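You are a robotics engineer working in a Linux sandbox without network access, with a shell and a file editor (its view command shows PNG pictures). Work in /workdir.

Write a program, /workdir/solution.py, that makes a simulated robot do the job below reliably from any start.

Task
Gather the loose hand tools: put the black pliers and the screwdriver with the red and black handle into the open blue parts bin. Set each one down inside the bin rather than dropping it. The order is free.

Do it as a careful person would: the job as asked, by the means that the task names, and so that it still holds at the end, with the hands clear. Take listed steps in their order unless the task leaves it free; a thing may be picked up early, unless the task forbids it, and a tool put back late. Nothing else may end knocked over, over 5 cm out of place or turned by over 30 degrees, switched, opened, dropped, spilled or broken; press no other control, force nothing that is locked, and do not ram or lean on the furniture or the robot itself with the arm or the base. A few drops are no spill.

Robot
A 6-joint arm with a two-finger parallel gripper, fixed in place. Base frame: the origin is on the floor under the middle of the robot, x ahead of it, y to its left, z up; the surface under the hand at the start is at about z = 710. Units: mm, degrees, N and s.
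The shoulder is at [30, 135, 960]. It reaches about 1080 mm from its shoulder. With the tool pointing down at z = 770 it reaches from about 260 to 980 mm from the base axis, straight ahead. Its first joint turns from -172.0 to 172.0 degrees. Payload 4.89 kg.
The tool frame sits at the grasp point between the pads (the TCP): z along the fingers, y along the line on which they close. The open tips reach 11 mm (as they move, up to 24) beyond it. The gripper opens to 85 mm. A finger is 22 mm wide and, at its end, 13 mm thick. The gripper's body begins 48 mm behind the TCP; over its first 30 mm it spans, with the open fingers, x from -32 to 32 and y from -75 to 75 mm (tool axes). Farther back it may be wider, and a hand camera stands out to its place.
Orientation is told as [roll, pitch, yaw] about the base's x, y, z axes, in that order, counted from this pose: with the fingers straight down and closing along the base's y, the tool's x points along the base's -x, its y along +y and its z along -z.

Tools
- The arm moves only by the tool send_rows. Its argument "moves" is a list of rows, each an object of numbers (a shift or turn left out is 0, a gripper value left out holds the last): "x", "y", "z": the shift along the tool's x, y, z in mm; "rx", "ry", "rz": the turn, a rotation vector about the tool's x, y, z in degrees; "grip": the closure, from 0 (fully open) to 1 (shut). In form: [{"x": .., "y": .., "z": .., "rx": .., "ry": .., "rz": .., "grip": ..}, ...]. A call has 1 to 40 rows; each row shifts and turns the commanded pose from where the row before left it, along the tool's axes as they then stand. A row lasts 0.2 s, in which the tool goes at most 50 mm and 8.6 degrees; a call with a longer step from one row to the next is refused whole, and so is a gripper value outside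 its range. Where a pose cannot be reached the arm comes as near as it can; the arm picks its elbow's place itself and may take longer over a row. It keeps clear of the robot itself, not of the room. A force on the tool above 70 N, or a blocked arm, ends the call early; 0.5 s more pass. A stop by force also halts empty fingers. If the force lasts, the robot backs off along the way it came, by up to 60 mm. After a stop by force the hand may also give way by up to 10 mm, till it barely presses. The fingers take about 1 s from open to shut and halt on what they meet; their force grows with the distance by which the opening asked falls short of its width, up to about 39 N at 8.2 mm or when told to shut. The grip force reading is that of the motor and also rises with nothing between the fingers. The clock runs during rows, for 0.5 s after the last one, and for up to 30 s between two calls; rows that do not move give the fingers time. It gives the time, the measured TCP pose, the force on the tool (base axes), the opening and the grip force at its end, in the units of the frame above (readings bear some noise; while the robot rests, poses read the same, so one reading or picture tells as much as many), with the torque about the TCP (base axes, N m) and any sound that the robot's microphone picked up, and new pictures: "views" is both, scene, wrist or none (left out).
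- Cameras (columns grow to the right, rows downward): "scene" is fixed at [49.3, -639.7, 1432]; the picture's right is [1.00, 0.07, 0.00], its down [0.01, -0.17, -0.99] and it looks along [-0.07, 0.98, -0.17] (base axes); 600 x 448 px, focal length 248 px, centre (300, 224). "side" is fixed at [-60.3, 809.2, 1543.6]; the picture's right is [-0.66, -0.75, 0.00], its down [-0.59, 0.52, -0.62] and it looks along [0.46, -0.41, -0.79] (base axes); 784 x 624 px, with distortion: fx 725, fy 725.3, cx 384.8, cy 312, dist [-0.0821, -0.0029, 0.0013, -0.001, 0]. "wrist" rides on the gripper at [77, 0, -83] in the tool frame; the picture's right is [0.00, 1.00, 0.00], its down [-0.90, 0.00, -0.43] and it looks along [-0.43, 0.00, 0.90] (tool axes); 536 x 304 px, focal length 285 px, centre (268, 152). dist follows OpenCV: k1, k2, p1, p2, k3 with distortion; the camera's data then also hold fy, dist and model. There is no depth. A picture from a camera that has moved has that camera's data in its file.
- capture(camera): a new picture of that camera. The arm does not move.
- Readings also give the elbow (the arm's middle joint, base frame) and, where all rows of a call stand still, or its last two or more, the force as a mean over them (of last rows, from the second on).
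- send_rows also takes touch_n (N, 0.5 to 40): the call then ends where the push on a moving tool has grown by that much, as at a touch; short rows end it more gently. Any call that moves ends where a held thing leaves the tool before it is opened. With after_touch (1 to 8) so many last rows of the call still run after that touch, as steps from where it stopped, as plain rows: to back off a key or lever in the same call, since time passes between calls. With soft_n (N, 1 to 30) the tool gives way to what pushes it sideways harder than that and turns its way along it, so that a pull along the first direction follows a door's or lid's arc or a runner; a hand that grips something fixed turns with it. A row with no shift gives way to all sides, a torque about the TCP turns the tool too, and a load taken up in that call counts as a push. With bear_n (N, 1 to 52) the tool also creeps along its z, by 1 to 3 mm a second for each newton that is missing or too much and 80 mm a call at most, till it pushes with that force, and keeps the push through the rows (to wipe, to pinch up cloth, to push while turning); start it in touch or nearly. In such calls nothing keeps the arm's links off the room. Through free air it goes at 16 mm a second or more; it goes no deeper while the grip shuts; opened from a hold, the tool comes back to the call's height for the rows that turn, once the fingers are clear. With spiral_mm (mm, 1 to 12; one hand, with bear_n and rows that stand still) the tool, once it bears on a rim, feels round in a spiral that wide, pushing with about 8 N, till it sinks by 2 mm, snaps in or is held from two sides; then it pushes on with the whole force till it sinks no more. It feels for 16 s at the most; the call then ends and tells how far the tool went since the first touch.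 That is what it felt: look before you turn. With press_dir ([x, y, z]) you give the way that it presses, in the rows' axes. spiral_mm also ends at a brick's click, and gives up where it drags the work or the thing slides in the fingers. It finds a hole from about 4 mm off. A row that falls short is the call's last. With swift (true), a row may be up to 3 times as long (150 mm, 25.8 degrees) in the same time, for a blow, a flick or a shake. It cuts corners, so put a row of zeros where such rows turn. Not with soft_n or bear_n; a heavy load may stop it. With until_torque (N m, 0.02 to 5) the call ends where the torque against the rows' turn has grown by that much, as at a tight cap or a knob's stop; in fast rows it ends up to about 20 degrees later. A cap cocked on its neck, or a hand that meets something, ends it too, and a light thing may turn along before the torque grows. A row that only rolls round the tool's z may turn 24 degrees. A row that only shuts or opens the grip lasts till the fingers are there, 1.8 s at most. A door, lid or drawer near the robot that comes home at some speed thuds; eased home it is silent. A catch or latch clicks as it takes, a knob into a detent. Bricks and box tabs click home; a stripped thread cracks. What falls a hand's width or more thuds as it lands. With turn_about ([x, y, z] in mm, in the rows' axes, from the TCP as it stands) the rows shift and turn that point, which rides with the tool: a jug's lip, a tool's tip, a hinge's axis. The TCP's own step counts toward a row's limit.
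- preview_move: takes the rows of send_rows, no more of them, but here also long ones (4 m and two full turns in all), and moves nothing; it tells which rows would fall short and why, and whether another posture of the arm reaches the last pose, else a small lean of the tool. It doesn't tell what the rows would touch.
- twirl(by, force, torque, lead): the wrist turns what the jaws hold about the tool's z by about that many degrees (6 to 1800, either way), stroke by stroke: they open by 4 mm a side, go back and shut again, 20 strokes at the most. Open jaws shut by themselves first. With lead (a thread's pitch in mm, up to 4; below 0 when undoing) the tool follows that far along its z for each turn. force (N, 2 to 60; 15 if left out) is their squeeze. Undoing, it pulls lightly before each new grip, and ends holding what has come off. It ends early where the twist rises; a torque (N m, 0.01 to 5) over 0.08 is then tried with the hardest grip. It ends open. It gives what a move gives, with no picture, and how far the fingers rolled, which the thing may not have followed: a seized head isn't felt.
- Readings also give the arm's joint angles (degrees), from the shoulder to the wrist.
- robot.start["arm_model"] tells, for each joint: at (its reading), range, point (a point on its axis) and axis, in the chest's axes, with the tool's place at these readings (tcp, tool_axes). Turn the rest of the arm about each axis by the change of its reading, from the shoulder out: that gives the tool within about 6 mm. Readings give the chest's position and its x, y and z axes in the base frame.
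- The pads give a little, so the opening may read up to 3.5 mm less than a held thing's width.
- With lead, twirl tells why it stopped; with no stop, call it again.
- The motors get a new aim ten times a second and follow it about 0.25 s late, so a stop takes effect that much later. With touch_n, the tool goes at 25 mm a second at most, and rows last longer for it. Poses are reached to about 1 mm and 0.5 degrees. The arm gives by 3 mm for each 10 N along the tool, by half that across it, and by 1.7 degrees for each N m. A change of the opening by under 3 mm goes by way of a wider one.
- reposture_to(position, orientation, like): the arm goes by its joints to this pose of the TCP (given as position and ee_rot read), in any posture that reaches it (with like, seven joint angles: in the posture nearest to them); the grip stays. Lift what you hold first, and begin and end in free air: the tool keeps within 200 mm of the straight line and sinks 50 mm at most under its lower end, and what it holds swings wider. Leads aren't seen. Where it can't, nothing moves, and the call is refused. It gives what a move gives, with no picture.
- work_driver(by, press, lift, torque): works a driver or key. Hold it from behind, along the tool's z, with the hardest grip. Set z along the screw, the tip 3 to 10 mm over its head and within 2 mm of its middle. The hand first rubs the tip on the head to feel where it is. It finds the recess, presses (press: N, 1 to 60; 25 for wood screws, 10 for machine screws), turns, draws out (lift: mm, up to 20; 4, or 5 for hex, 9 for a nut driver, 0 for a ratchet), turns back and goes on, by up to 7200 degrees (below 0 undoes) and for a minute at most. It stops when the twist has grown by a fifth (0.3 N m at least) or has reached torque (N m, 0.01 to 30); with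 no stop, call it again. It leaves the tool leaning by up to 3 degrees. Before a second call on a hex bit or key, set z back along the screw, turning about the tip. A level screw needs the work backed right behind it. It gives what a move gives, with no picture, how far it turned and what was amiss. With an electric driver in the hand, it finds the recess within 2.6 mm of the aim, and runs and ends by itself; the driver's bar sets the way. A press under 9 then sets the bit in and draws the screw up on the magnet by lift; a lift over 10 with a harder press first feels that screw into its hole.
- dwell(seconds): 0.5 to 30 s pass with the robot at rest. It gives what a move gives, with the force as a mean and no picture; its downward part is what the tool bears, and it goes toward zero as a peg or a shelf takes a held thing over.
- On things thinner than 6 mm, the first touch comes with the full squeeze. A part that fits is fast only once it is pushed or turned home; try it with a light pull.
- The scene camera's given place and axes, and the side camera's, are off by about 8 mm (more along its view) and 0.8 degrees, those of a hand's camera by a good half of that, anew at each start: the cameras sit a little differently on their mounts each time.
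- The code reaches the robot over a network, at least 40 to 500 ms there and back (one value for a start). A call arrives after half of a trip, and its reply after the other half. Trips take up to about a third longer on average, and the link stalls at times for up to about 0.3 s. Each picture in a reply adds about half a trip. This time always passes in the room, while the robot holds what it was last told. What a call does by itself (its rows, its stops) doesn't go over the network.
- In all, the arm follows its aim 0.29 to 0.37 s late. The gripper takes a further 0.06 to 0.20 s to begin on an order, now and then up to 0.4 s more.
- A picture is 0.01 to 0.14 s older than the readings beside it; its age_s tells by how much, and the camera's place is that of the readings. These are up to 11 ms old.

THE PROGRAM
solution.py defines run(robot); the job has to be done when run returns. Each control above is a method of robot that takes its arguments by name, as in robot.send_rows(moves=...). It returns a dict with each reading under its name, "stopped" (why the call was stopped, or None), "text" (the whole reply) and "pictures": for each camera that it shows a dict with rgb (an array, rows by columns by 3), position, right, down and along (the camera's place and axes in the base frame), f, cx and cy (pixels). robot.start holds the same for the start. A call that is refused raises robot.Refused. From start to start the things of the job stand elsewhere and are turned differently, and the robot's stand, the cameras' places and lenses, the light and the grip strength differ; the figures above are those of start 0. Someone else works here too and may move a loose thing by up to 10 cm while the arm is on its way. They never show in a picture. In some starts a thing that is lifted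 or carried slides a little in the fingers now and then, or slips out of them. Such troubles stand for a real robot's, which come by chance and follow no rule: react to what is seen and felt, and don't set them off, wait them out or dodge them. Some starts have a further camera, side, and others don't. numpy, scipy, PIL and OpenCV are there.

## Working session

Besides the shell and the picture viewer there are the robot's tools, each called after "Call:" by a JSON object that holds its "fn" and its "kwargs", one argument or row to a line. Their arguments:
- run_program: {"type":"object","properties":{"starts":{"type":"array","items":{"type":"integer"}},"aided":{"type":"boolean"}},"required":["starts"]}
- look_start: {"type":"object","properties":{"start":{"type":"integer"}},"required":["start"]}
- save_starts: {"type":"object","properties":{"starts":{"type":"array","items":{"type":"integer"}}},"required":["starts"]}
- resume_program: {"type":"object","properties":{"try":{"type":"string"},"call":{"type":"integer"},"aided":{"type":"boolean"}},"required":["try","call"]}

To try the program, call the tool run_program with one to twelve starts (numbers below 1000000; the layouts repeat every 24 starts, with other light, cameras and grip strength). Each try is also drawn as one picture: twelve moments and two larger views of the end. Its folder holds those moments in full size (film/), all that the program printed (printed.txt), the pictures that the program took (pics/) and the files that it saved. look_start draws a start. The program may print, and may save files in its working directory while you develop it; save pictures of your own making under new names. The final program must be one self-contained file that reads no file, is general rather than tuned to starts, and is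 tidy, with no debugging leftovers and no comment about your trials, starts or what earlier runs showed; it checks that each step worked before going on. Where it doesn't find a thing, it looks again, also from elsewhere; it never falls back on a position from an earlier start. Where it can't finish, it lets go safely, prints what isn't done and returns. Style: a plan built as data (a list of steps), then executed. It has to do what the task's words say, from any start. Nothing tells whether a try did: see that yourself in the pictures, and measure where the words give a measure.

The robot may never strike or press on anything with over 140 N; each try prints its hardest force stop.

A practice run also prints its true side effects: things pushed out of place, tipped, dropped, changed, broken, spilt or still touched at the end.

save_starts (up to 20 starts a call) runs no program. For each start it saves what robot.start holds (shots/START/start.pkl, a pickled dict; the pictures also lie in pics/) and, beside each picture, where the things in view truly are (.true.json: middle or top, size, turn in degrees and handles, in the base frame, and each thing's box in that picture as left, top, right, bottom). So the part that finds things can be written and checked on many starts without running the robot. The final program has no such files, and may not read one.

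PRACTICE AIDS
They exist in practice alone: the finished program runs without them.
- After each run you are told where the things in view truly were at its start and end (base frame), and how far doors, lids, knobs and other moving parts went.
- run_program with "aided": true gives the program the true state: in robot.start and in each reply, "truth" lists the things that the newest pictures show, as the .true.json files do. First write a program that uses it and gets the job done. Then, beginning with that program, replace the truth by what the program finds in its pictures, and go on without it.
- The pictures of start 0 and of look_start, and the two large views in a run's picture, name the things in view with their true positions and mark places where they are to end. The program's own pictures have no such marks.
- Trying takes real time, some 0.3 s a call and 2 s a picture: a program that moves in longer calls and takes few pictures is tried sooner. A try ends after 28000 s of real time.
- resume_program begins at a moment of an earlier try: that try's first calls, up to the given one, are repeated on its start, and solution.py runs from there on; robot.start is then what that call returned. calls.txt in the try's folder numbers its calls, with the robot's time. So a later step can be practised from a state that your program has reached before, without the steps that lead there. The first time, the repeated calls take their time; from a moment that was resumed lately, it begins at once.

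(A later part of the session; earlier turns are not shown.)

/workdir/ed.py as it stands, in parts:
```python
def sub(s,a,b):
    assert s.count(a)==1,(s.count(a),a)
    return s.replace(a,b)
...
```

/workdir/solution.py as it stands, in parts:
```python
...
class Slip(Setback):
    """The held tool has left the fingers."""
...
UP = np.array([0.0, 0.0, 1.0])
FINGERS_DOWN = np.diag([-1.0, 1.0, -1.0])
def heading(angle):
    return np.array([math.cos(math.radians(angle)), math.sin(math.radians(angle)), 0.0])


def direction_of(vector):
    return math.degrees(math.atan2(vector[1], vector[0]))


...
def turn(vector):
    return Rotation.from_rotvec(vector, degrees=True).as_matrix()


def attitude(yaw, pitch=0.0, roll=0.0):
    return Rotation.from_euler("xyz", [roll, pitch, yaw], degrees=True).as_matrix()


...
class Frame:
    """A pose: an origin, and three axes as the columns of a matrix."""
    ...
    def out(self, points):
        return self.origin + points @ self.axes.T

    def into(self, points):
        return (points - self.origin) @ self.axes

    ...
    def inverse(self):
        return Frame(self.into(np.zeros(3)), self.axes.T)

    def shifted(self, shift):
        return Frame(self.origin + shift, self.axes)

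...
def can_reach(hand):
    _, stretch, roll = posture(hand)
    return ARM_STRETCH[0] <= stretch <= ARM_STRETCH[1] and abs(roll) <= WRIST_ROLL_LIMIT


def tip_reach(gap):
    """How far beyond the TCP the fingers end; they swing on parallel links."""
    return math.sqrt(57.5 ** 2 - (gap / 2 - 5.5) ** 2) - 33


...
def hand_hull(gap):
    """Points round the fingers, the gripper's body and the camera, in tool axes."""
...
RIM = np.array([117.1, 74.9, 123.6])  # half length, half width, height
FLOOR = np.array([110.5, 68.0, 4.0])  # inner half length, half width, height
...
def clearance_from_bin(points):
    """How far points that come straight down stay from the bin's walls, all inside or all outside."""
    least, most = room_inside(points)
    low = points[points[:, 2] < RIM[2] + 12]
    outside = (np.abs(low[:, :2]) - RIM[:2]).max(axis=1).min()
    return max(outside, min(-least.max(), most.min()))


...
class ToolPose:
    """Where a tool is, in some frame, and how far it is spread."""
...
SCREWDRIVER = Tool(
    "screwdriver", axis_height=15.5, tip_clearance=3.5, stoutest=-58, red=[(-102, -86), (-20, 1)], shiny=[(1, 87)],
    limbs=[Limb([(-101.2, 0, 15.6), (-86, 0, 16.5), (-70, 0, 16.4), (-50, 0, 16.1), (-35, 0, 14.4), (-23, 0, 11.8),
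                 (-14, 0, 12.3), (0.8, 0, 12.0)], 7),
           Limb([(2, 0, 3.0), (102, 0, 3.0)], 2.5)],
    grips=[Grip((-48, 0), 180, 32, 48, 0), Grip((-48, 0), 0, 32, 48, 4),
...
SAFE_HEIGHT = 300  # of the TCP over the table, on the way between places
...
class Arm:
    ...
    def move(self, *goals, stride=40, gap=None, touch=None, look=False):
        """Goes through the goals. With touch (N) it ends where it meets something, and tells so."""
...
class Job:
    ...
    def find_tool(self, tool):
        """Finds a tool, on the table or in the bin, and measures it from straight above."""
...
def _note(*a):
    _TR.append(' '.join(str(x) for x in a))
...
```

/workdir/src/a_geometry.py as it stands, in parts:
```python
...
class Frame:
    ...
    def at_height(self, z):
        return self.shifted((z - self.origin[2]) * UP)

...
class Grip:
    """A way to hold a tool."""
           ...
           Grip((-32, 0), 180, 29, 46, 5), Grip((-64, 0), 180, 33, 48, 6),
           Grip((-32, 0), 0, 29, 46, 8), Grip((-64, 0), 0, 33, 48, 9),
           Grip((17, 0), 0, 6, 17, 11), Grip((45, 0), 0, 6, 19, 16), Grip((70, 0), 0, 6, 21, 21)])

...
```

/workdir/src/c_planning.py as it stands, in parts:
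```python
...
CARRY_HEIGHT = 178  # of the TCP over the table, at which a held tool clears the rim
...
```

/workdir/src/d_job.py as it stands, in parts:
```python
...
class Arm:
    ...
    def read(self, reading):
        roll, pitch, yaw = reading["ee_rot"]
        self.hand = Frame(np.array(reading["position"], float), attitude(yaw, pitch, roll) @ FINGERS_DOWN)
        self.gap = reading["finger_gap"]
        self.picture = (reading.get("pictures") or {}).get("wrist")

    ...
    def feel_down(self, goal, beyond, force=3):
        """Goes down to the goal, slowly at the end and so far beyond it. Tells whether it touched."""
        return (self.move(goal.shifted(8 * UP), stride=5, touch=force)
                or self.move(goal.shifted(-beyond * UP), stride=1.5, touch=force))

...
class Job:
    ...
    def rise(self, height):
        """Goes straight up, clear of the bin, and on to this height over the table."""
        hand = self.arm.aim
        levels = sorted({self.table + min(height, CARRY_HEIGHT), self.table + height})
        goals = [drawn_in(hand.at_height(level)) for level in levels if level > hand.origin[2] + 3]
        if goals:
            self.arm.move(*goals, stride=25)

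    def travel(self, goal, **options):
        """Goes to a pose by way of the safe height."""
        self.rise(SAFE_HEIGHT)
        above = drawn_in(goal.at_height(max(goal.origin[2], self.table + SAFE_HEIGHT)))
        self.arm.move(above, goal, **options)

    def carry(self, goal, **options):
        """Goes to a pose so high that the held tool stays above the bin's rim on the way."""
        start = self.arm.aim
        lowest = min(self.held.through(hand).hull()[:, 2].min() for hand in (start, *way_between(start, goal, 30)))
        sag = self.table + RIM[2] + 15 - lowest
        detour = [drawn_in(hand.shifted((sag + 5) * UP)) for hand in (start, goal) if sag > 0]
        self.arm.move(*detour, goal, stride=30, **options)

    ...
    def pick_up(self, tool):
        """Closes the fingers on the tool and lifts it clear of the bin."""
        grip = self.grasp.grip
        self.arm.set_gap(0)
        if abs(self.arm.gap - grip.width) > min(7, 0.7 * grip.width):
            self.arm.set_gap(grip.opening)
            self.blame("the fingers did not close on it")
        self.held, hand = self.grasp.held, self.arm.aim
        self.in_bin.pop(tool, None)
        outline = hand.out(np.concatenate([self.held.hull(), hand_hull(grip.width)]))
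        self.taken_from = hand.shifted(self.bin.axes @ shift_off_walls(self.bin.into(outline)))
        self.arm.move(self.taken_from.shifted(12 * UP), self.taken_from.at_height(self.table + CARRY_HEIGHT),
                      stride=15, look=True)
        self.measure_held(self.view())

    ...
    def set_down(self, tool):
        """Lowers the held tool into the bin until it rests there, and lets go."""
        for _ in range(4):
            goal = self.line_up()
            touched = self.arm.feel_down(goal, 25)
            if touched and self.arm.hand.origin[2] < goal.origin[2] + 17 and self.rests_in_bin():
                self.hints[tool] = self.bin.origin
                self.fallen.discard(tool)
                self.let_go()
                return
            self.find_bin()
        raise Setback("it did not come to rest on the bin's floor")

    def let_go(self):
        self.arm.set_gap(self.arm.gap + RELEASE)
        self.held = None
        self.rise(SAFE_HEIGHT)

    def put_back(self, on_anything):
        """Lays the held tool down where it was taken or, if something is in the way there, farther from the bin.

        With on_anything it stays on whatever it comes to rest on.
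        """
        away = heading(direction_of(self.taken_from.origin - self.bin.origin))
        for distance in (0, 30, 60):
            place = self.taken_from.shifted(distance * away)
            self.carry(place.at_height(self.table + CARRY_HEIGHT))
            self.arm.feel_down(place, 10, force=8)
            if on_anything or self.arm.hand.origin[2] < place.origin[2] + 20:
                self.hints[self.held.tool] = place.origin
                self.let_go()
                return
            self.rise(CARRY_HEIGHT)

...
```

```bash
cd /workdir && cat fault.py && cat src/z_dev.py && cat make.sh && cat ed.py && cat t12.py && ls runs | tail -30
```

```text
# ---- fault injection (development only)
_Job2=Job
class Job(_Job2):
    def __init__(s,r):
        super().__init__(r); s.rng=np.random.default_rng(int(r.start['pictures']['wrist']['rgb'].sum())); s.drops={PLIERS:1,SCREWDRIVER:2}
    def line_up(s):
        t=s.held.tool
        if s.drops[t]>0:
            s.drops[t]-=1
            entry=(s.bin*s.choose_placement().hand).at_height(s.table+CARRY_HEIGHT)
            way=way_between(s.arm.aim,entry,6)
            zone=[h for h in way if over_bin(s.bin.into(h.origin),70)] or way
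            h=zone[s.rng.integers(len(zone))]
            s.carry(h); q=s.held.through(s.bin.inverse()*h).frame
            print('DROP',t.name,np.round(q.origin[:2]),round(q.yaw)); _note('DROP',t.name,np.round(q.origin[:2]),round(q.yaw))
            s.arm.set_gap(s.arm.gap+10); s.arm.move(); s.arm.set_gap(0); raise Slip('injected')
        return super().line_up()


# ---- development logging (not part of the final program)
import pickle as _pk, time as _tm, traceback as _tb
_LOG=[]; _run=run; _TR=[]
def _note(*a):
    _TR.append(' '.join(str(x) for x in a))
def _f(fr): return f"{np.round(fr.origin,1).tolist()} {np.round(Rotation.from_matrix(fr.axes).as_euler('xyz',degrees=True),1).tolist()}"
class _Proxy:
    def __init__(s,r): s._r=r; s.start=r.start; s.Refused=r.Refused; _LOG.append(('start',dict(r.start))); s.c=Frame(np.array(r.start['position'],float),FINGERS_DOWN)
    def send_rows(s,**k):
        import sys
        names=[]; f=sys._getframe(1)
        while f and f.f_code.co_name!='carry_out':
            n=f.f_code.co_name
            if n not in('send','move','_w','<listcomp>','run'): names.append(n)
            f=f.f_back
        L=s._r.send_rows(**k); tag='/'.join(names[::-1]); L2=dict(L); _LOG.append((tag,L2))
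        for w in k['moves']: s.c=s.c.nudged([w.get(q,0) for q in ('x','y','z','rx','ry','rz')])
        h=Frame(np.array(L['position'],float),attitude(*L['ee_rot'][::-1])@FINGERS_DOWN)
        if L['stopped']: s.c=Frame(np.array([*s.c.origin[:2],h.origin[2]]),s.c.axes) if 'as was asked' in L['stopped'] else h
        L2['err']=(h.origin-s.c.origin,s.c.step_to(h)[3:])
        _note(len(_LOG)-1,tag,L['clock'],'err',np.round(L2['err'][0],1).tolist(),L['position'],L['ee_rot'],'F',L['contact_force'],'gap',L['finger_gap'],L['finger_force'],'j',L['joint angles'][-1],'PIC' if L.get('pictures') else '',(L['stopped'] or '')[:60], L.get('sound',''))
        return L
def _wrap(name,fmt):
    g=globals(); fn=g[name]
    def _w(*a,**k):
        t=_tm.process_time(); r=fn(*a,**k); _note('     ',name,fmt(r,a),f'({_tm.process_time()-t:.1f}s)'); _LOG[-1][1].setdefault('dbg',[]).append((name,fmt(r,a))); return r
    g[name]=_w
_wrap('spot_bin',lambda r,a:r and _f(r))
_wrap('fit_bin',lambda r,a:f"{_f(r[0])} mount {_f(r[1])} sup {r[2]:.2f} ov {bin_overlap(a[0])(r[0]):.2f}")
_wrap('spot_tool',lambda r,a:a[1].name+' '.join(f" {np.round(p.frame.origin[:2]).tolist()} {p.frame.yaw:.0f} sp {p.spread} sc {c:.2f};" for p,c in r))
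_wrap('fit_tool',lambda r,a:f"{r[0].tool.name} {_f(r[0].frame)} sp {r[0].spread:.1f} sup {r[1]:.2f} inhand {_f(Frame(np.zeros(3),FINGERS_DOWN)*a[0].hand.inverse()*r[0].frame)}")
_wrap('best_grasp',lambda r,a:r and f"{r.grip.point} sk {r.grip.skew} op {r.grip.opening:.0f} {_f(r.hand*Frame(np.zeros(3),FINGERS_DOWN))} cost {r.cost:.1f}")
_wrap('best_stroke',lambda r,a:r and f"{_f(r[0]*Frame(np.zeros(3),FINGERS_DOWN))} {np.round(r[1],1).tolist()}")
_wrap('best_placement',lambda r,a:r and f"tool {_f(r.pose.frame)} hand {_f(r.hand*Frame(np.zeros(3),FINGERS_DOWN))} cost {r.cost:.1f}")
_Job=Job; _JOBS=[]
class Job(_Job):
    def __init__(s,r): super().__init__(r); _JOBS.append(s)
    def recover(s): _note('RECOVER',_tb.format_exc().strip().splitlines()[-1]); super().recover()
def run(robot):
    try: _run(_Proxy(robot))
    except Exception: print(_tb.format_exc()); _note(_tb.format_exc())
    finally:
        j=_JOBS[-1]; _LOG[0][1]['mount']=(j.mount.origin,j.mount.axes); _LOG[0][1]['table']=j.table
        _pk.dump(_LOG,open('log.pkl','wb')); open('trace.txt','w').write('\n'.join(_TR)+'\n')
#!/bin/bash
cd /workdir
if [ "$1" = clean ]; then cat src/[a-y]_*.py > solution.py; else cat src/[a-y]_*.py src/z_dev.py > solution.py; fi
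python -c "import ast;ast.parse(open('solution.py').read())" && wc -l solution.py
def sub(s,a,b):
    assert s.count(a)==1,(s.count(a),a)
    return s.replace(a,b)
def between(s,a,b,new):
    i=s.index(a); j=s.index(b,i) if b else len(s)
    return s[:i]+new+s[j:]
from dv import *
import dv
rng=np.random.default_rng(int(sys.argv[2])); tool=dict(s=SCREWDRIVER,p=PLIERS)[sys.argv[1][0]]; inside=sys.argv[1][1]=='i'
dv.clutter_under=lambda *a:0
class V:
    def hide_tool(s,p): pass
res=collections.Counter()
for n in range(int(sys.argv[3])):
    b=Frame(np.array([rng.uniform(200,400),rng.uniform(600,850),710]),attitude(rng.uniform(0,360)))
    while True:
        p=ToolPose(tool,Frame(np.array([rng.uniform(-260,260),rng.uniform(-220,220),tool.axis_height+4*inside]),attitude(rng.uniform(0,360))))
        c,r=p.balls()
        d=((FLOOR[:2]-np.abs(c[:,:2])).min(1)-r).min() if inside else ((np.abs(c[:,:2])-RIM[:2]+5).max(1)-r).min()
        if 0<d<(10 if inside else 25) and (inside or np.linalg.norm((b.out(p.frame.origin)-SHOULDER)[:2])<880): break
    t=time.time(); g=best_grasp(p.through(b),V(),b,collections.defaultdict(float))
    if g: k='shaft' if g.grip.width==6 else 'normal'
    else: k='stroke' if best_stroke(p.through(b),b) else 'NONE'
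    res[k]+=1
    if k!='normal': print(k,p.frame.origin[:2],round(p.frame.yaw),round(d),g and (g.grip.point,ee(g.hand*Frame(np.zeros(3),FINGERS_DOWN)).round(),round(g.cost)),f'{time.time()-t:.0f}s',flush=True)
print(sys.argv[1],res)
012_start62
012_start63
012_start64
012_start65
012_start67
012_start68
012_start70
012_start71
012_start72
012_start80
013_start46
013_start49
013_start50
013_start52
013_start53
013_start54
013_start55
013_start57
013_start58
013_start70
014_start46
015_start70
016_start73
016_start74
016_start75
016_start76
016_start77
016_start78
016_start79
016_start81
```

```bash
cd /workdir && cat src/b_vision.py
```

```text
# ------------------------------------------------------------------ vision

BLUE = 0.18  # blueness from which a pixel counts as part of the bin
EDGE_BLEED = 0.3  # pixels by which a bright ground eats into a dark thing
CELL = 3.0  # size of a cell in the plan view in which tools are sought
TEMPLATE = 40  # half the size of a tool's template, in cells


class View:
    """One wrist picture, with the colour measures that the finders use."""

    def __init__(self, picture, mount, hand, gap):
        red, green, blue = cv2.split(cv2.GaussianBlur(picture["rgb"].astype(np.float32), (0, 0), 0.8) + 4)
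        self.blueness = (blue - red) / (blue + red)
        self.redness = (red - green) / (red + green) - np.maximum(green - blue, 0) / (green + blue)
        self.brightness = green
        self.dark_tools = blue * green / red  # black and red are darker than table and bin in this one
        self.focal = picture["f"]
        self.centre = np.array([picture["cx"], picture["cy"]]) - 0.5
        self.reported = Frame(np.array(picture["position"], float),
                              np.column_stack([picture[axis] for axis in ("right", "down", "along")]))
        self.camera = self.reported * mount
        self.hand = hand
        self.open = np.ones(red.shape, np.uint8)  # where the hand does not hide the scene
        finger = [(x, gap / 2 + y, z) for x in (-14, 14) for y, z in
                  ((-2, tip_reach(gap) + 2), (15, tip_reach(gap) + 2), (-2, -45), (34, -38))]
        for side in (1, -1):
            self.hide(hand.out(np.array(finger) * (1, side, 1)))

    def project(self, points, camera=None):
        seen = (camera or self.camera).into(points)
        pixels = self.centre + self.focal * seen[..., :2] / np.maximum(seen[..., 2:], 1)
        return np.clip(pixels, -5000, 5000)

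    def point_at(self, pixel, z):
        ray = self.camera.axes @ np.append((np.asarray(pixel) - self.centre) / self.focal, 1)
        return self.camera.origin + ray * (z - self.camera.origin[2]) / min(ray[2], -0.3)

    def hide(self, points):
        cv2.fillConvexPoly(self.open, cv2.convexHull(self.project(points).astype(np.int32)), 0)

    def hide_tool(self, pose):
        for centre, radius in zip(*pose.balls()):
            self.hide(centre + (radius + 4) * unit(np.array(list(itertools.product((-1, 0.01, 1), repeat=3)))))

    def sample(self, image, pixels):
        return map_coordinates(image, [pixels[..., 1], pixels[..., 0]], order=1, output=np.float32)

    def shows(self, pixels):
        return self.sample(self.open, pixels) > 0.99

    def find_edges(self, pixels, normals, reach, tint):
        """Seeks a step within reach pixels along each normal: to a brighter colour, or to a bluer one
        (tint 1) or a less blue one (tint -1). Gives the steps' pixels and whether each is a clear one.
        """
        offsets = np.linspace(-1, 1, 41) * np.maximum(reach, 3)[:, None]
        probes = pixels[:, None] + offsets[..., None] * normals[:, None]
        profiles = [self.sample(self.brightness, probes), 100 * tint * self.sample(self.blueness, probes)]
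        rise = np.maximum(gaussian_filter1d(profiles, 1.5, order=1, mode="nearest"), 0).sum(axis=0)
        rise[cv2.erode(self.shows(probes).astype(np.uint8), np.ones((1, 9), np.uint8)) == 0] = 0
        rows, best = np.arange(len(pixels)), np.clip(rise.argmax(axis=1), 1, 39)
        before, peak, after = (rise[rows, best + k] for k in (-1, 0, 1))
        fraction = np.clip((after - before) / np.maximum(4 * peak - 2 * before - 2 * after, 1e-6), -1, 1)
        edges = probes[rows, best] + fraction[:, None] * (probes[:, 1] - probes[:, 0])
        inner, outer = edges - 2.5 * normals, edges + 2.5 * normals
        brighter = self.sample(self.brightness, outer) > 1.3 * self.sample(self.brightness, inner)
        tinted = tint * (self.sample(self.blueness, outer) - self.sample(self.blueness, inner)) > 0.1
        clear = (brighter | tinted) & self.shows(inner) & self.shows(outer)
        return edges + EDGE_BLEED * brighter[:, None] * normals, clear


def fit_outline(outline, sight, spread, reaches):
    """Adjusts parameters, from zero, until an outline lies on the edges in the pictures.

    outline(x) gives the outline's pixels. sight(x, reach) gives their normals,
    the edges found near them, which of those are clear, which points are in
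    view, and the pixels per mm. spread tells how far each parameter is
    expected to go. Gives the parameters and the share of the outline in view
    that lies on an edge.
    """
    x = np.zeros(len(spread))
    for reach in reaches:
        normals, edges, clear, shown, scale = sight(x, reach)
        used = clear & shown
        tolerance = np.maximum(0.15 * reach * scale, 0.4)[used]

        def misfit(trial):
            error = ((outline(trial) - edges) * normals).sum(axis=1)[used] / tolerance
            return np.concatenate([np.sign(error) * np.sqrt(np.log1p(error ** 2)), trial / spread])

        x = least_squares(misfit, x, x_scale=spread, max_nfev=12).x
    error = np.abs(((outline(x) - edges) * normals).sum(axis=1))
    return x, (used & (error < np.maximum(1.2 * scale, 1.2))).sum() / max(shown.sum(), 20)


def bin_overlap(views, slack=1):
    """A function that tells how well a bin at some frame covers the views' blue, from 0 to 1.

    So many cells of 4 by 4 pixels as slack tells count as covered in any case.
    """
    masks = []
    for view in views:
        blueness, shown = view.blueness[2::4, 2::4], view.open[2::4, 2::4] > 0
        sheen = (np.percentile(np.minimum(blueness, BLUE), 30) + BLUE) / 2  # the least blueness of a glossy wall
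        masks.append((view, shown, blueness > BLUE, binary_fill_holes((blueness > sheen) | ~shown)))

    def overlap(frame):
        both = either = slack
        for view, shown, blue, bluish in masks:
            drawn = np.zeros(blue.shape, np.uint8)
            for wall in (view.project(frame.out(BIN_WALLS)) - 2) / 4:
                cv2.fillConvexPoly(drawn, np.round(wall * 8).astype(np.int32), 1, shift=3)
            both += np.count_nonzero(drawn & bluish & shown)
            either += np.count_nonzero((drawn | blue) & shown)
        return both / either

    return overlap


def spot_bin(views, table):
    """The bin's rough frame, from the largest blue patch in the first view, or None."""
    view = views[0]
    blue = ((view.blueness > BLUE) & (view.open > 0)).astype(np.uint8)
    count, _, stats, middles = cv2.connectedComponentsWithStats(blue)
    if count < 2:
        return None
    largest = 1 + stats[1:, cv2.CC_STAT_AREA].argmax()
    middle = view.point_at(middles[largest], table + RIM[2] / 2)
    if stats[largest, cv2.CC_STAT_AREA] * (view.camera.into(middle)[2] / view.focal) ** 2 < 90 ** 2:
        return None
    overlap, results = bin_overlap(views), []
    for yaw in range(0, 360, 45):
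        frame, stride = Frame(middle, attitude(yaw)).at_height(table), 32
        score = overlap(frame)
        while stride >= 2:
            trials = [frame.nudged(sign * stride * way) for sign in (1, -1)
                      for way in np.diag([1, 1, 0, 0, 0, 0.5])[[0, 1, 5]]]
            scores = [overlap(trial) for trial in trials]
            if max(scores) > score:
                score, frame = max(scores), trials[int(np.argmax(scores))]
            else:
                stride /= 2
        results.append((score, frame))
    score, frame = max(results, key=lambda result: result[0])
    return frame if score > 0.55 else None


def fit_bin(views, guess, mount, calibrate=False):
    """Fits the rim. Gives the bin's frame, the camera's mounting error and the rim's support.

    Only with calibrate may the mounting error and the table's height change.
    """
    spread = np.array([10, 10, 4] + [15, 3, 3, 3, 0.4, 0.4, 0.4] * calibrate, float)

    def unpack(x):
        x = np.append(x, np.zeros(10 - len(x)))
        return guess.nudged([x[0], x[1], x[3], 0, 0, x[2]]), mount.nudged(x[4:])

    def outline(x, shift=0):
        frame, error = unpack(x)
        return np.concatenate([view.project(frame.out(RIM_POINTS + shift), view.reported * error) for view in views])

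    def sight(x, reach):
        frame, pixels = unpack(x)[0], outline(x)
        along = outline(x, RIM_TANGENTS) - pixels
        scale = np.linalg.norm(along, axis=1) + 1e-9
        normals = along[:, ::-1] * (1, -1) / scale[:, None]
        found = []
        for view, part in zip(views, np.split(np.arange(len(pixels)), len(views))):
            edges, clear = view.find_edges(pixels[part], normals[part], reach * scale[part], -1)
            clear &= view.sample(view.blueness, edges - 2.5 * normals[part]) > BLUE
            from_inside = ((RIM_POINTS - frame.into(view.camera.origin)) * RIM_NORMALS).sum(axis=1) > 5
            found.append((edges, clear, from_inside & view.shows(pixels[part])))
        return (normals, *map(np.concatenate, zip(*found)), scale)

    x, support = fit_outline(outline, sight, spread, (16, 8, 4, 2.5))
    return (*unpack(x), support)


def plan_view(view, z, bin_frame):
    """The picture as seen from straight above on the level z: what stands out, what is red, and cell (0, 0).

    On the table a tool stands out by being dark, in the bin by not being blue.
    """
    rows, columns = view.open.shape
    corners = np.array([view.point_at((x, y), z) for x in (0, columns) for y in (0, rows)])
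    low = np.maximum(corners.min(axis=0), view.camera.origin - 750)
    high = np.minimum(corners.max(axis=0), view.camera.origin + 750)
    x, y = np.meshgrid(np.arange(low[0], high[0], CELL), np.arange(low[1], high[1], CELL))
    cells = np.stack([x, y, np.full_like(x, z)], axis=-1)
    pixels = view.project(cells)
    shown = view.shows(pixels)
    light, blueness = view.sample(view.dark_tools, pixels), view.sample(view.blueness, pixels)
    around = cv2.morphologyEx(light, cv2.MORPH_CLOSE, cv2.getStructuringElement(cv2.MORPH_ELLIPSE, (15, 15)))
    salience = (around - light) / (0.6 * around + 10)
    inside = over_bin(bin_frame.into(cells)) & shown
    if inside.any():
        salience[inside] = 1.7 - 2 * blueness[inside] / max(np.percentile(blueness[inside], 60), BLUE)
    redness = (view.sample(view.redness, pixels) - 0.06) / 0.15
    return np.clip(salience, 0, 1) * shown, np.clip(redness, 0, 1) * shown, np.array([low[0], low[1], z])


def draw_discs(centres, radii, half_size=(TEMPLATE, TEMPLATE)):
    """A plan of discs, in cells, with the origin in its middle."""
    image = np.zeros((2 * half_size[1] + 1, 2 * half_size[0] + 1), np.uint8)
    for (x, y), radius in zip((centres[:, :2] / CELL + half_size) * 8, radii / CELL * 8):
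        cv2.circle(image, (round(x), round(y)), round(radius), 1, -1, shift=3)
    return image.astype(np.float32)


@functools.cache
def tool_templates(tool):
    """For each turn and spread of a tool: its pose, and the kernels that match the layers of a plan view."""
    def contrast(part, rest):
        return (part / part.sum() - rest / rest.sum())[::-1, ::-1]

    templates = []
    for spread, yaw in itertools.product(tool.spreads, range(0, 360, 5)):
        pose = ToolPose(tool, Frame(np.zeros(3), attitude(yaw)), spread)
        (centres, radii), red = pose.balls(), tool.is_red
        ring = draw_discs(centres, radii + 9) - draw_discs(centres, radii + 2.5)
        kernels = [contrast(draw_discs(centres, np.maximum(radii - 2, 2.5)), ring)]
        if red.any():
            painted = draw_discs(centres[red], radii[red] * 0.55)
            kernels.append(contrast(painted, np.maximum(draw_discs(centres[~red], radii[~red] * 0.4) - painted, ring)))
        templates.append((pose, kernels))
    return templates


def spot_tool(view, tool, bin_frame):
    """The likeliest few poses of a tool that lies on the table or in the bin, with scores from 0 to 1."""
    *layers, corner = plan_view(view, bin_frame.origin[2] + tool.axis_height, bin_frame)
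    size = [fft.next_fast_len(length + 2 * TEMPLATE, real=True) for length in layers[0].shape]
    spectra = [fft.rfft2(layer, size) for layer in layers]
    matches = []
    for pose, kernels in tool_templates(tool):
        answers = [fft.irfft2(spectrum * fft.rfft2(kernel, size), size) for spectrum, kernel in zip(spectra, kernels)]
        _, peak, _, (column, row) = cv2.minMaxLoc(np.prod(np.maximum(answers, 0), axis=0))
        place = corner + CELL * np.array([column - TEMPLATE, row - TEMPLATE, 0])
        place += FLOOR[2] * UP * over_bin(bin_frame.into(place))
        matches.append((pose.through(IDENTITY.shifted(place)), peak ** (1 / len(kernels))))
    distinct = []
    for pose, score in sorted(matches, key=lambda match: -match[1]):
        if not any(pose.frame.is_near(other.frame, 60, 60) for other, _ in distinct):
            distinct.append((pose, score))
    return distinct[:3]


def fit_tool(view, guess, spread, about=np.zeros(3), reaches=(7, 4, 2.5, 2)):
    """Fits a tool's outline. Gives its pose and the outline's support.

    spread holds the expected errors of the shift, of the turn about the given
    point of the tool, and of the hinge.
    """
    tool, eye = guess.tool, view.camera.origin
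    pivoted = guess.frame * IDENTITY.shifted(about)

    def unpack(x):
        return ToolPose(tool, pivoted.nudged(x) * IDENTITY.shifted(-about), guess.spread + x[6])

    def sight(x, reach):
        pose = unpack(x)
        points, outward = pose.outline(eye)
        pixels = view.project(points)
        normals = view.project(points + outward) - pixels
        scale = np.linalg.norm(normals, axis=1) + 1e-9
        normals /= scale[:, None]
        centres, radii = pose.balls()
        passing = np.linalg.norm(np.cross(unit(points - eye)[:, None], centres - eye), axis=2)
        shown = (passing > radii - 0.7).all(axis=1) & view.shows(pixels) & ~tool.is_shiny
        return (normals, *view.find_edges(pixels, normals, reach * scale, 1), shown, scale)

    x, support = fit_outline(lambda x: view.project(unpack(x).outline(eye)[0]), sight, np.array(spread, float), reaches)
    return unpack(x), support
```

```bash
cd /workdir && cp -r src src_bak_1050 && python - <<'E'
from ed import *
s=open('src/d_job.py').read()
s=sub(s,"""            self.carry(place.at_height(self.table + CARRY_HEIGHT))
            self.arm.feel_down(place, 10, force=8)
""","""            self.travel(place.at_height(self.table + CARRY_HEIGHT))
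            self.arm.feel_down(place, 10, force=8)
""")
s=sub(s,"""                self.let_go()
                return
            self.rise(CARRY_HEIGHT)
""","""                self.let_go()
                return
""")
s=sub(s,"min(7, 0.7 * grip.width)","7")
open('src/d_job.py','w').write(s)
s=open('src/a_geometry.py').read()
s=sub(s,"""Grip((-32, 0), 0, 29, 46, 8), Grip((-64, 0), 0, 33, 48, 9),
           Grip((17, 0), 0, 6, 17, 11), Grip((45, 0), 0, 6, 19, 16), Grip((70, 0), 0, 6, 21, 21)])""","""Grip((-32, 0), 0, 29, 46, 8), Grip((-64, 0), 0, 33, 48, 9)])""")
open('src/a_geometry.py','w').write(s)
E
cat dv.py | head -40; ./make.sh; (timeout 550 python t12.py so 1 40 > /tmp/so.txt &  timeout 550 python t12.py si 1 30 > /tmp/si.txt; wait); cat /tmp/so.txt /tmp/si.txt; nproc
```

```text
import os; os.environ["OMP_NUM_THREADS"]=os.environ["OPENBLAS_NUM_THREADS"]="1"
import pickle,glob,sys,json,time,os
import numpy as np, cv2
from mont import mont
for f in sorted(glob.glob('/workdir/src/[a-y]_*.py')): exec(compile(open(f).read(),f,'exec'))
def hand_of(r):
    roll,pitch,yaw=r['ee_rot']; return Frame(np.array(r['position'],float),attitude(yaw,pitch,roll)@FINGERS_DOWN)
def view_of(r,mount=IDENTITY): return View(r['pictures']['wrist'],mount,hand_of(r),r['finger_gap'])
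def truth(r,name):
    for t in r.get('truth',[]):
        if name in t['name']: return t
def true_pose(r,tool):
    t=truth(r,tool.name)
    if t is None: return None
    c=np.array(t['centre'],float)
    if tool is PLIERS:
        y=t['yaw']+180; return ToolPose(tool,Frame(c-6.3*heading(y+90),attitude(y)))
    return ToolPose(tool,Frame(c,attitude(t['yaw'])))
def true_bin(r):
    t=truth(r,'bin')
    if t is None: return None
    return Frame(np.array(t['top'],float)-4*UP,attitude(t['yaw']-90))
def show(r,v,poses=(),bins=(),s=2):
    a=(255*(r['pictures']['wrist']['rgb']/255.)**.6).astype(np.uint8)
    a[v.open==0,1]+=25
    a=cv2.resize(a,None,fx=s,fy=s,interpolation=cv2.INTER_CUBIC)
    def dots(P,c):
        for u in v.project(P): cv2.circle(a,tuple(np.round(u*s+(s-1)/2).astype(int).tolist()),1,c,-1)
    for b in bins: dots(b.out(RIM_POINTS),(255,255,0))
    for p in poses:
        dots(p.outline(v.camera.origin)[0],(0,255,0))
    return a
np.set_printoptions(precision=1,suppress=True,linewidth=200)
def load_run(d):
    L=pickle.load(open(d+'/log.pkl','rb')); m=L[0][1].get('mount'); return L,(Frame(*m) if m else IDENTITY)
def ee(f): return Rotation.from_matrix(f.axes).as_euler('xyz',degrees=True)
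1342 solution.py
stroke [-93.5  85.2] -166 6 None 1s
stroke [-150.4  -33.2] -101 6 None 1s
so Counter({'normal': 38, 'stroke': 2})
stroke [  9.  -51.7] -177 0 None 1s
stroke [  7.6 -36.3] 172 3 None 1s
si Counter({'normal': 28, 'stroke': 2})
2
```

```bash
cd /workdir && cat > fault2.py <<'E'

# ---- fault injection (development only): lay the screwdriver against a wall
_Job2=Job
class Job(_Job2):
    def __init__(s,r):
        super().__init__(r); s.rng=np.random.default_rng(int(r.start['pictures']['wrist']['rgb'].sum())); s.todo=['out','in']
    def shove(s,pose,way,dist):
        c=pose.frame.out(np.array([-48.,0,0]))
        for yaw in (90,-90,0,180):
            h=Frame(c-way*(16+ (20 if yaw in(0,180) else 14)),attitude(direction_of(way)+yaw)@FINGERS_DOWN).at_height(c[2]-15.5+tip_reach(0)+5)
            if can_reach(h) and can_reach(h.shifted(way*dist)) and can_reach(h.at_height(s.table+CARRY_HEIGHT)) and all(clearance_from_bin(s.bin.into(q.out(hand_hull(0))))>1 for q in (h,h.shifted(way*dist))): break
        else:
            print('NO SHOVE'); return
        s.travel(h.at_height(s.table+CARRY_HEIGHT),gap=1); s.arm.move(h,stride=6,touch=5); s.arm.move(h.shifted(way*dist),stride=1.5,touch=2); s.arm.move(h); s.rise(SAFE_HEIGHT)
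    def line_up(s):
        if s.held.tool is SCREWDRIVER and 'out' in s.todo:
            s.todo.remove('out')
            opts=[]
            for n,half in ((0,RIM[0]),(90,RIM[1]),(180,RIM[0]),(270,RIM[1])):
                for e in (90,-90):
                    fr=s.bin*Frame(heading(n)*(half+16+34)+15.5*UP+heading(n+e)*48,attitude(n+e))
                    h=fr*s.held.frame.inverse()
                    if can_reach(h) and can_reach(h.at_height(s.table+SAFE_HEIGHT)) and clearance_from_bin(s.bin.into(h.out(hand_hull(40))))>2: opts.append((n,fr,h))
            if opts:
                n,fr,h=opts[s.rng.integers(len(opts))]
                s.travel(h.at_height(s.table+CARRY_HEIGHT)); s.arm.feel_down(h,20); s.let_go()
                way=-s.bin.axes@heading(n); print('LAID',n); _note('LAID',n)
                s.shove(ToolPose(SCREWDRIVER,fr),way,42)
                s.hints[SCREWDRIVER]=fr.origin
                raise Slip('injected')
        return super().line_up()
    def set_down(s,tool):
        super().set_down(tool)
        if tool is SCREWDRIVER and 'in' in s.todo:
            s.todo.remove('in'); s.find_tool(tool); pose=s.sighting[0]
            c=pose.frame.out(tool.stoutest); y=s.bin.into(c)[1]; way=np.sign(y)*s.bin.axes[:,1]
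            dist=FLOOR[1]-abs(y)-16
            print('IN',y,dist); _note('IN',y,dist)
            for lean,yaw in itertools.product((0,10,20),(0,180,30,-30,150,-150)):
                tilt=turn(-lean*np.cross(UP,way))
                h=Frame(c+tilt@((15.5+tip_reach(0))*UP-7*way),tilt@attitude(direction_of(way)+yaw)@FINGERS_DOWN); sh=(dist+2)*(way+tilt@way)
                if all(can_reach(q) and clearance_from_bin(s.bin.into(q.out(hand_hull(0))))>1 for q in (h,h.shifted(sh))):
                    s.travel(h.at_height(s.table+CARRY_HEIGHT),gap=1); s.arm.feel_down(h,8); p=s.arm.aim.shifted(-2*UP); s.arm.move(p,p.shifted(sh),stride=3); s.rise(SAFE_HEIGHT); break
            else: print('NO ROLL')
            s.fallen.add(tool); raise Slip('injected in')
E
./make.sh && cat fault2.py >> solution.py && python -c "import ast;ast.parse(open('solution.py').read())"
```

```text
1342 solution.py
```

Call:
{"fn": "run_program", "kwargs": {
  "starts": [82,83,84,85],
  "aided": true
}}

```text
start 82: the program ran to its end; ended at 385 s after 99 calls; force stops 0; side effects: none; picture: runs/017_start82/film.png
truly, at the start (base frame, mm): black pliers middle [606.0, 676.0, 717.0], turned -120.0 degrees; parts bin top [251.0, 814.0, 714.0], turned -141.0 degrees; cross screwdriver middle [450.0, 715.0, 725.0], turned -123.0 degrees; marker pen middle [127.0, 552.0, 719.0], turned -45.0 degrees; parts bin middle [251.0, 814.0, 772.0], turned -141.0 degrees; pliers handle middle [619.0, 660.0, 717.0], turned to -0.0 degrees (shut 0.0, open 30.0)
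truly, at the end (base frame, mm): black pliers middle [260.0, 838.0, 721.0], turned -70.0 degrees; parts bin top [251.0, 814.0, 714.0], turned -141.0 degrees; cross screwdriver middle [224.0, 803.0, 729.0], turned -67.0 degrees; parts bin middle [251.0, 814.0, 772.0], turned -141.0 degrees; pliers handle middle [280.0, 837.0, 721.0], turned to 0.0 degrees (shut 0.0, open 30.0); marker pen middle [127.0, 552.0, 719.0], turned -45.0 degrees
truly, parts that move: pliers handle turns from 0 (shut) to 30 (open) degrees: -0 at the start, -0 to 0.8 on the way, 0 at the end; orange box lid turns from 0 (shut) to 120 (open) degrees: 2 at the start, 2 to 2 on the way, 2 at the end; black laptop lid turns from 0 (shut) to 105 (open) degrees: 107 at the start, 107 to 107 on the way, 107 at the end; space bar slides from 0 (shut) to 2 (open) mm: -0 at the start, -0 to -0 on the way, -0 at the end
Trying to put the screwdriver into the bin: it slipped out of the fingers.
Trying to put the screwdriver into the bin: it slipped out of the fingers.
IN 11.257865420231694 40.742134579768305
NO ROLL
Trying to put the screwdriver into the bin: injected in.
Trying to put the screwdriver into the bin: it slipped out of the fingers.
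Done: pliers set down in the bin.
Done: screwdriver set down in the bin.

start 83: the program ran to its end; ended at 572 s after 136 calls; force stops 0; side effects: pliers tipped; picture: runs/017_start83/film.png
truly, at the start (base frame, mm): black pliers middle [606.0, 605.0, 717.0], turned -120.0 degrees; parts bin top [184.0, 725.0, 714.0], turned 76.0 degrees; cross screwdriver middle [280.0, 403.0, 725.0], turned -165.0 degrees; space bar middle [678.0, 376.0, 731.0], slid to -0.0 (shut 0.0, open 2.0); black laptop middle [718.0, 360.0, 720.0], turned -60.0 degrees; laptop charging plug middle [663.0, 546.0, 722.0], turned 117.0 degrees; blue circuit board middle [650.0, 563.0, 714.0], turned 31.0 degrees; pliers handle middle [618.0, 590.0, 717.0], turned to -0.0 degrees (shut 0.0, open 30.0); black laptop lid middle [853.0, 439.0, 858.0], turned to 107.0 degrees (shut 0.0, open 105.0); marker pen middle [127.0, 481.0, 719.0], turned -45.0 degrees; laptop charging cord middle [693.0, 636.0, 716.0]
truly, at the end (base frame, mm): black pliers middle [188.0, 694.0, 721.0], turned 145.0 degrees; parts bin top [186.0, 728.0, 714.0], turned 77.0 degrees; cross screwdriver middle [196.0, 761.0, 729.0], turned 152.0 degrees; parts bin middle [186.0, 728.0, 772.0], turned 77.0 degrees; pliers handle middle [193.0, 714.0, 721.0], turned to 0.0 degrees (shut 0.0, open 30.0); marker pen middle [127.0, 481.0, 719.0], turned -45.0 degrees
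truly, parts that move: space bar slides from 0 (shut) to 2 (open) mm: -0 at the start, -0 to -0 on the way, -0 at the end; pliers handle turns from 0 (shut) to 30 (open) degrees: -0 at the start, -0 to 0.7 on the way, 0 at the end; black laptop lid turns from 0 (shut) to 105 (open) degrees: 107 at the start, 107 to 107 on the way, 107 at the end; orange box lid turns from 0 (shut) to 120 (open) degrees: 2 at the start, 2 to 2 on the way, 2 at the end
Trying to put the pair of pliers into the bin: it slipped out of the fingers.
Trying to put the pair of pliers into the bin: it slipped out of the fingers.
Trying to put the pair of pliers into the bin: it is no longer where it was seen.
Trying to put the pair of pliers into the bin: it slipped out of the fingers.
Trying to put the pair of pliers into the bin: it slipped out of the fingers.
IN 15.169815564680892 36.83018443531911
NO ROLL
Trying to put the screwdriver into the bin: injected in.
Trying to put the screwdriver into the bin: it slipped out of the fingers.
Trying to put the screwdriver into the bin: it slipped out of the fingers.
Trying to put the screwdriver into the bin: something is in the hand's way.
Done: pliers set down in the bin.
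Done: screwdriver set down in the bin.

start 84: the program ran to its end; ended at 274 s after 62 calls; force stops 0; side effects: none; picture: runs/017_start84/film.png
truly, at the start (base frame, mm): black pliers middle [677.0, 676.0, 717.0], turned -120.0 degrees; parts bin top [434.0, 724.0, 714.0], turned -121.0 degrees; cross screwdriver middle [468.0, 345.0, 725.0], turned 74.0 degrees; space bar middle [749.0, 447.0, 731.0], slid to -0.0 (shut 0.0, open 2.0); marker pen middle [198.0, 552.0, 719.0], turned -45.0 degrees
truly, at the end (base frame, mm): black pliers middle [428.0, 755.0, 721.0], turned -47.0 degrees; parts bin top [434.0, 724.0, 714.0], turned -121.0 degrees; cross screwdriver middle [415.0, 702.0, 729.0], turned -39.0 degrees; parts bin middle [434.0, 724.0, 772.0], turned -121.0 degrees; pliers handle middle [447.0, 763.0, 721.0], turned to 0.7 degrees (shut 0.0, open 30.0); marker pen middle [198.0, 552.0, 719.0], turned -45.0 degrees
truly, parts that move: space bar slides from 0 (shut) to 2 (open) mm: -0 at the start, -0 to -0 on the way, -0 at the end; pliers handle turns from 0 (shut) to 30 (open) degrees: -0 at the start, -0 to 1 on the way, 0.7 at the end; orange box lid turns from 0 (shut) to 120 (open) degrees: 2 at the start, 2 to 2 on the way, 2 at the end; black laptop lid turns from 0 (shut) to 105 (open) degrees: 107 at the start, 107 to 107 on the way, 107 at the end
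IN 19.71676301599767 32.28323698400233
NO ROLL
Trying to put the screwdriver into the bin: injected in.
Done: pliers set down in the bin.
Done: screwdriver set down in the bin.

start 85: the program ran to its end; ended at 412 s after 91 calls; force stops 0; side effects: none; picture: runs/017_start85/film.png
truly, at the start (base frame, mm): black pliers middle [606.0, 676.0, 717.0], turned -120.0 degrees; parts bin top [275.0, 862.0, 714.0], turned -174.0 degrees; cross screwdriver middle [318.0, 420.0, 725.0], turned -3.0 degrees; marker pen middle [127.0, 552.0, 719.0], turned -45.0 degrees
truly, at the end (base frame, mm): black pliers middle [272.0, 853.0, 721.0], turned 111.0 degrees; parts bin top [282.0, 864.0, 714.0], turned -176.0 degrees; cross screwdriver middle [303.0, 875.0, 729.0], turned -88.0 degrees; parts bin middle [282.0, 864.0, 772.0], turned -176.0 degrees; pliers handle middle [252.0, 853.0, 721.0], turned to 0.0 degrees (shut 0.0, open 30.0); marker pen middle [127.0, 552.0, 719.0], turned -45.0 degrees
truly, parts that move: pliers handle turns from 0 (shut) to 30 (open) degrees: -0 at the start, -0 to 0.9 on the way, 0 at the end; orange box lid turns from 0 (shut) to 120 (open) degrees: 2 at the start, 2 to 2 on the way, 2 at the end; black laptop lid turns from 0 (shut) to 105 (open) degrees: 107 at the start, 107 to 107 on the way, 107 at the end; space bar slides from 0 (shut) to 2 (open) mm: -0 at the start, -0 to -0 on the way, -0 at the end
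IN -23.864354021063793 28.13564597893621
NO ROLL
Trying to put the screwdriver into the bin: injected in.
Trying to put the screwdriver into the bin: something is in the hand's way.
Trying to put the screwdriver into the bin: something is in the hand's way.
Trying to put the screwdriver into the bin: something is in the hand's way.
Trying to put the screwdriver into the bin: something is in the hand's way.
Trying to put the screwdriver into the bin: something is in the hand's way.
Trying to put the screwdriver into the bin: something is in the hand's way.
Trying to put the screwdriver into the bin: something is in the hand's way.
Trying to put the screwdriver into the bin: something is in the hand's way.
Done: pliers set down in the bin.
Not done: screwdriver fell into the bin and could not be taken up again to be set down.
```

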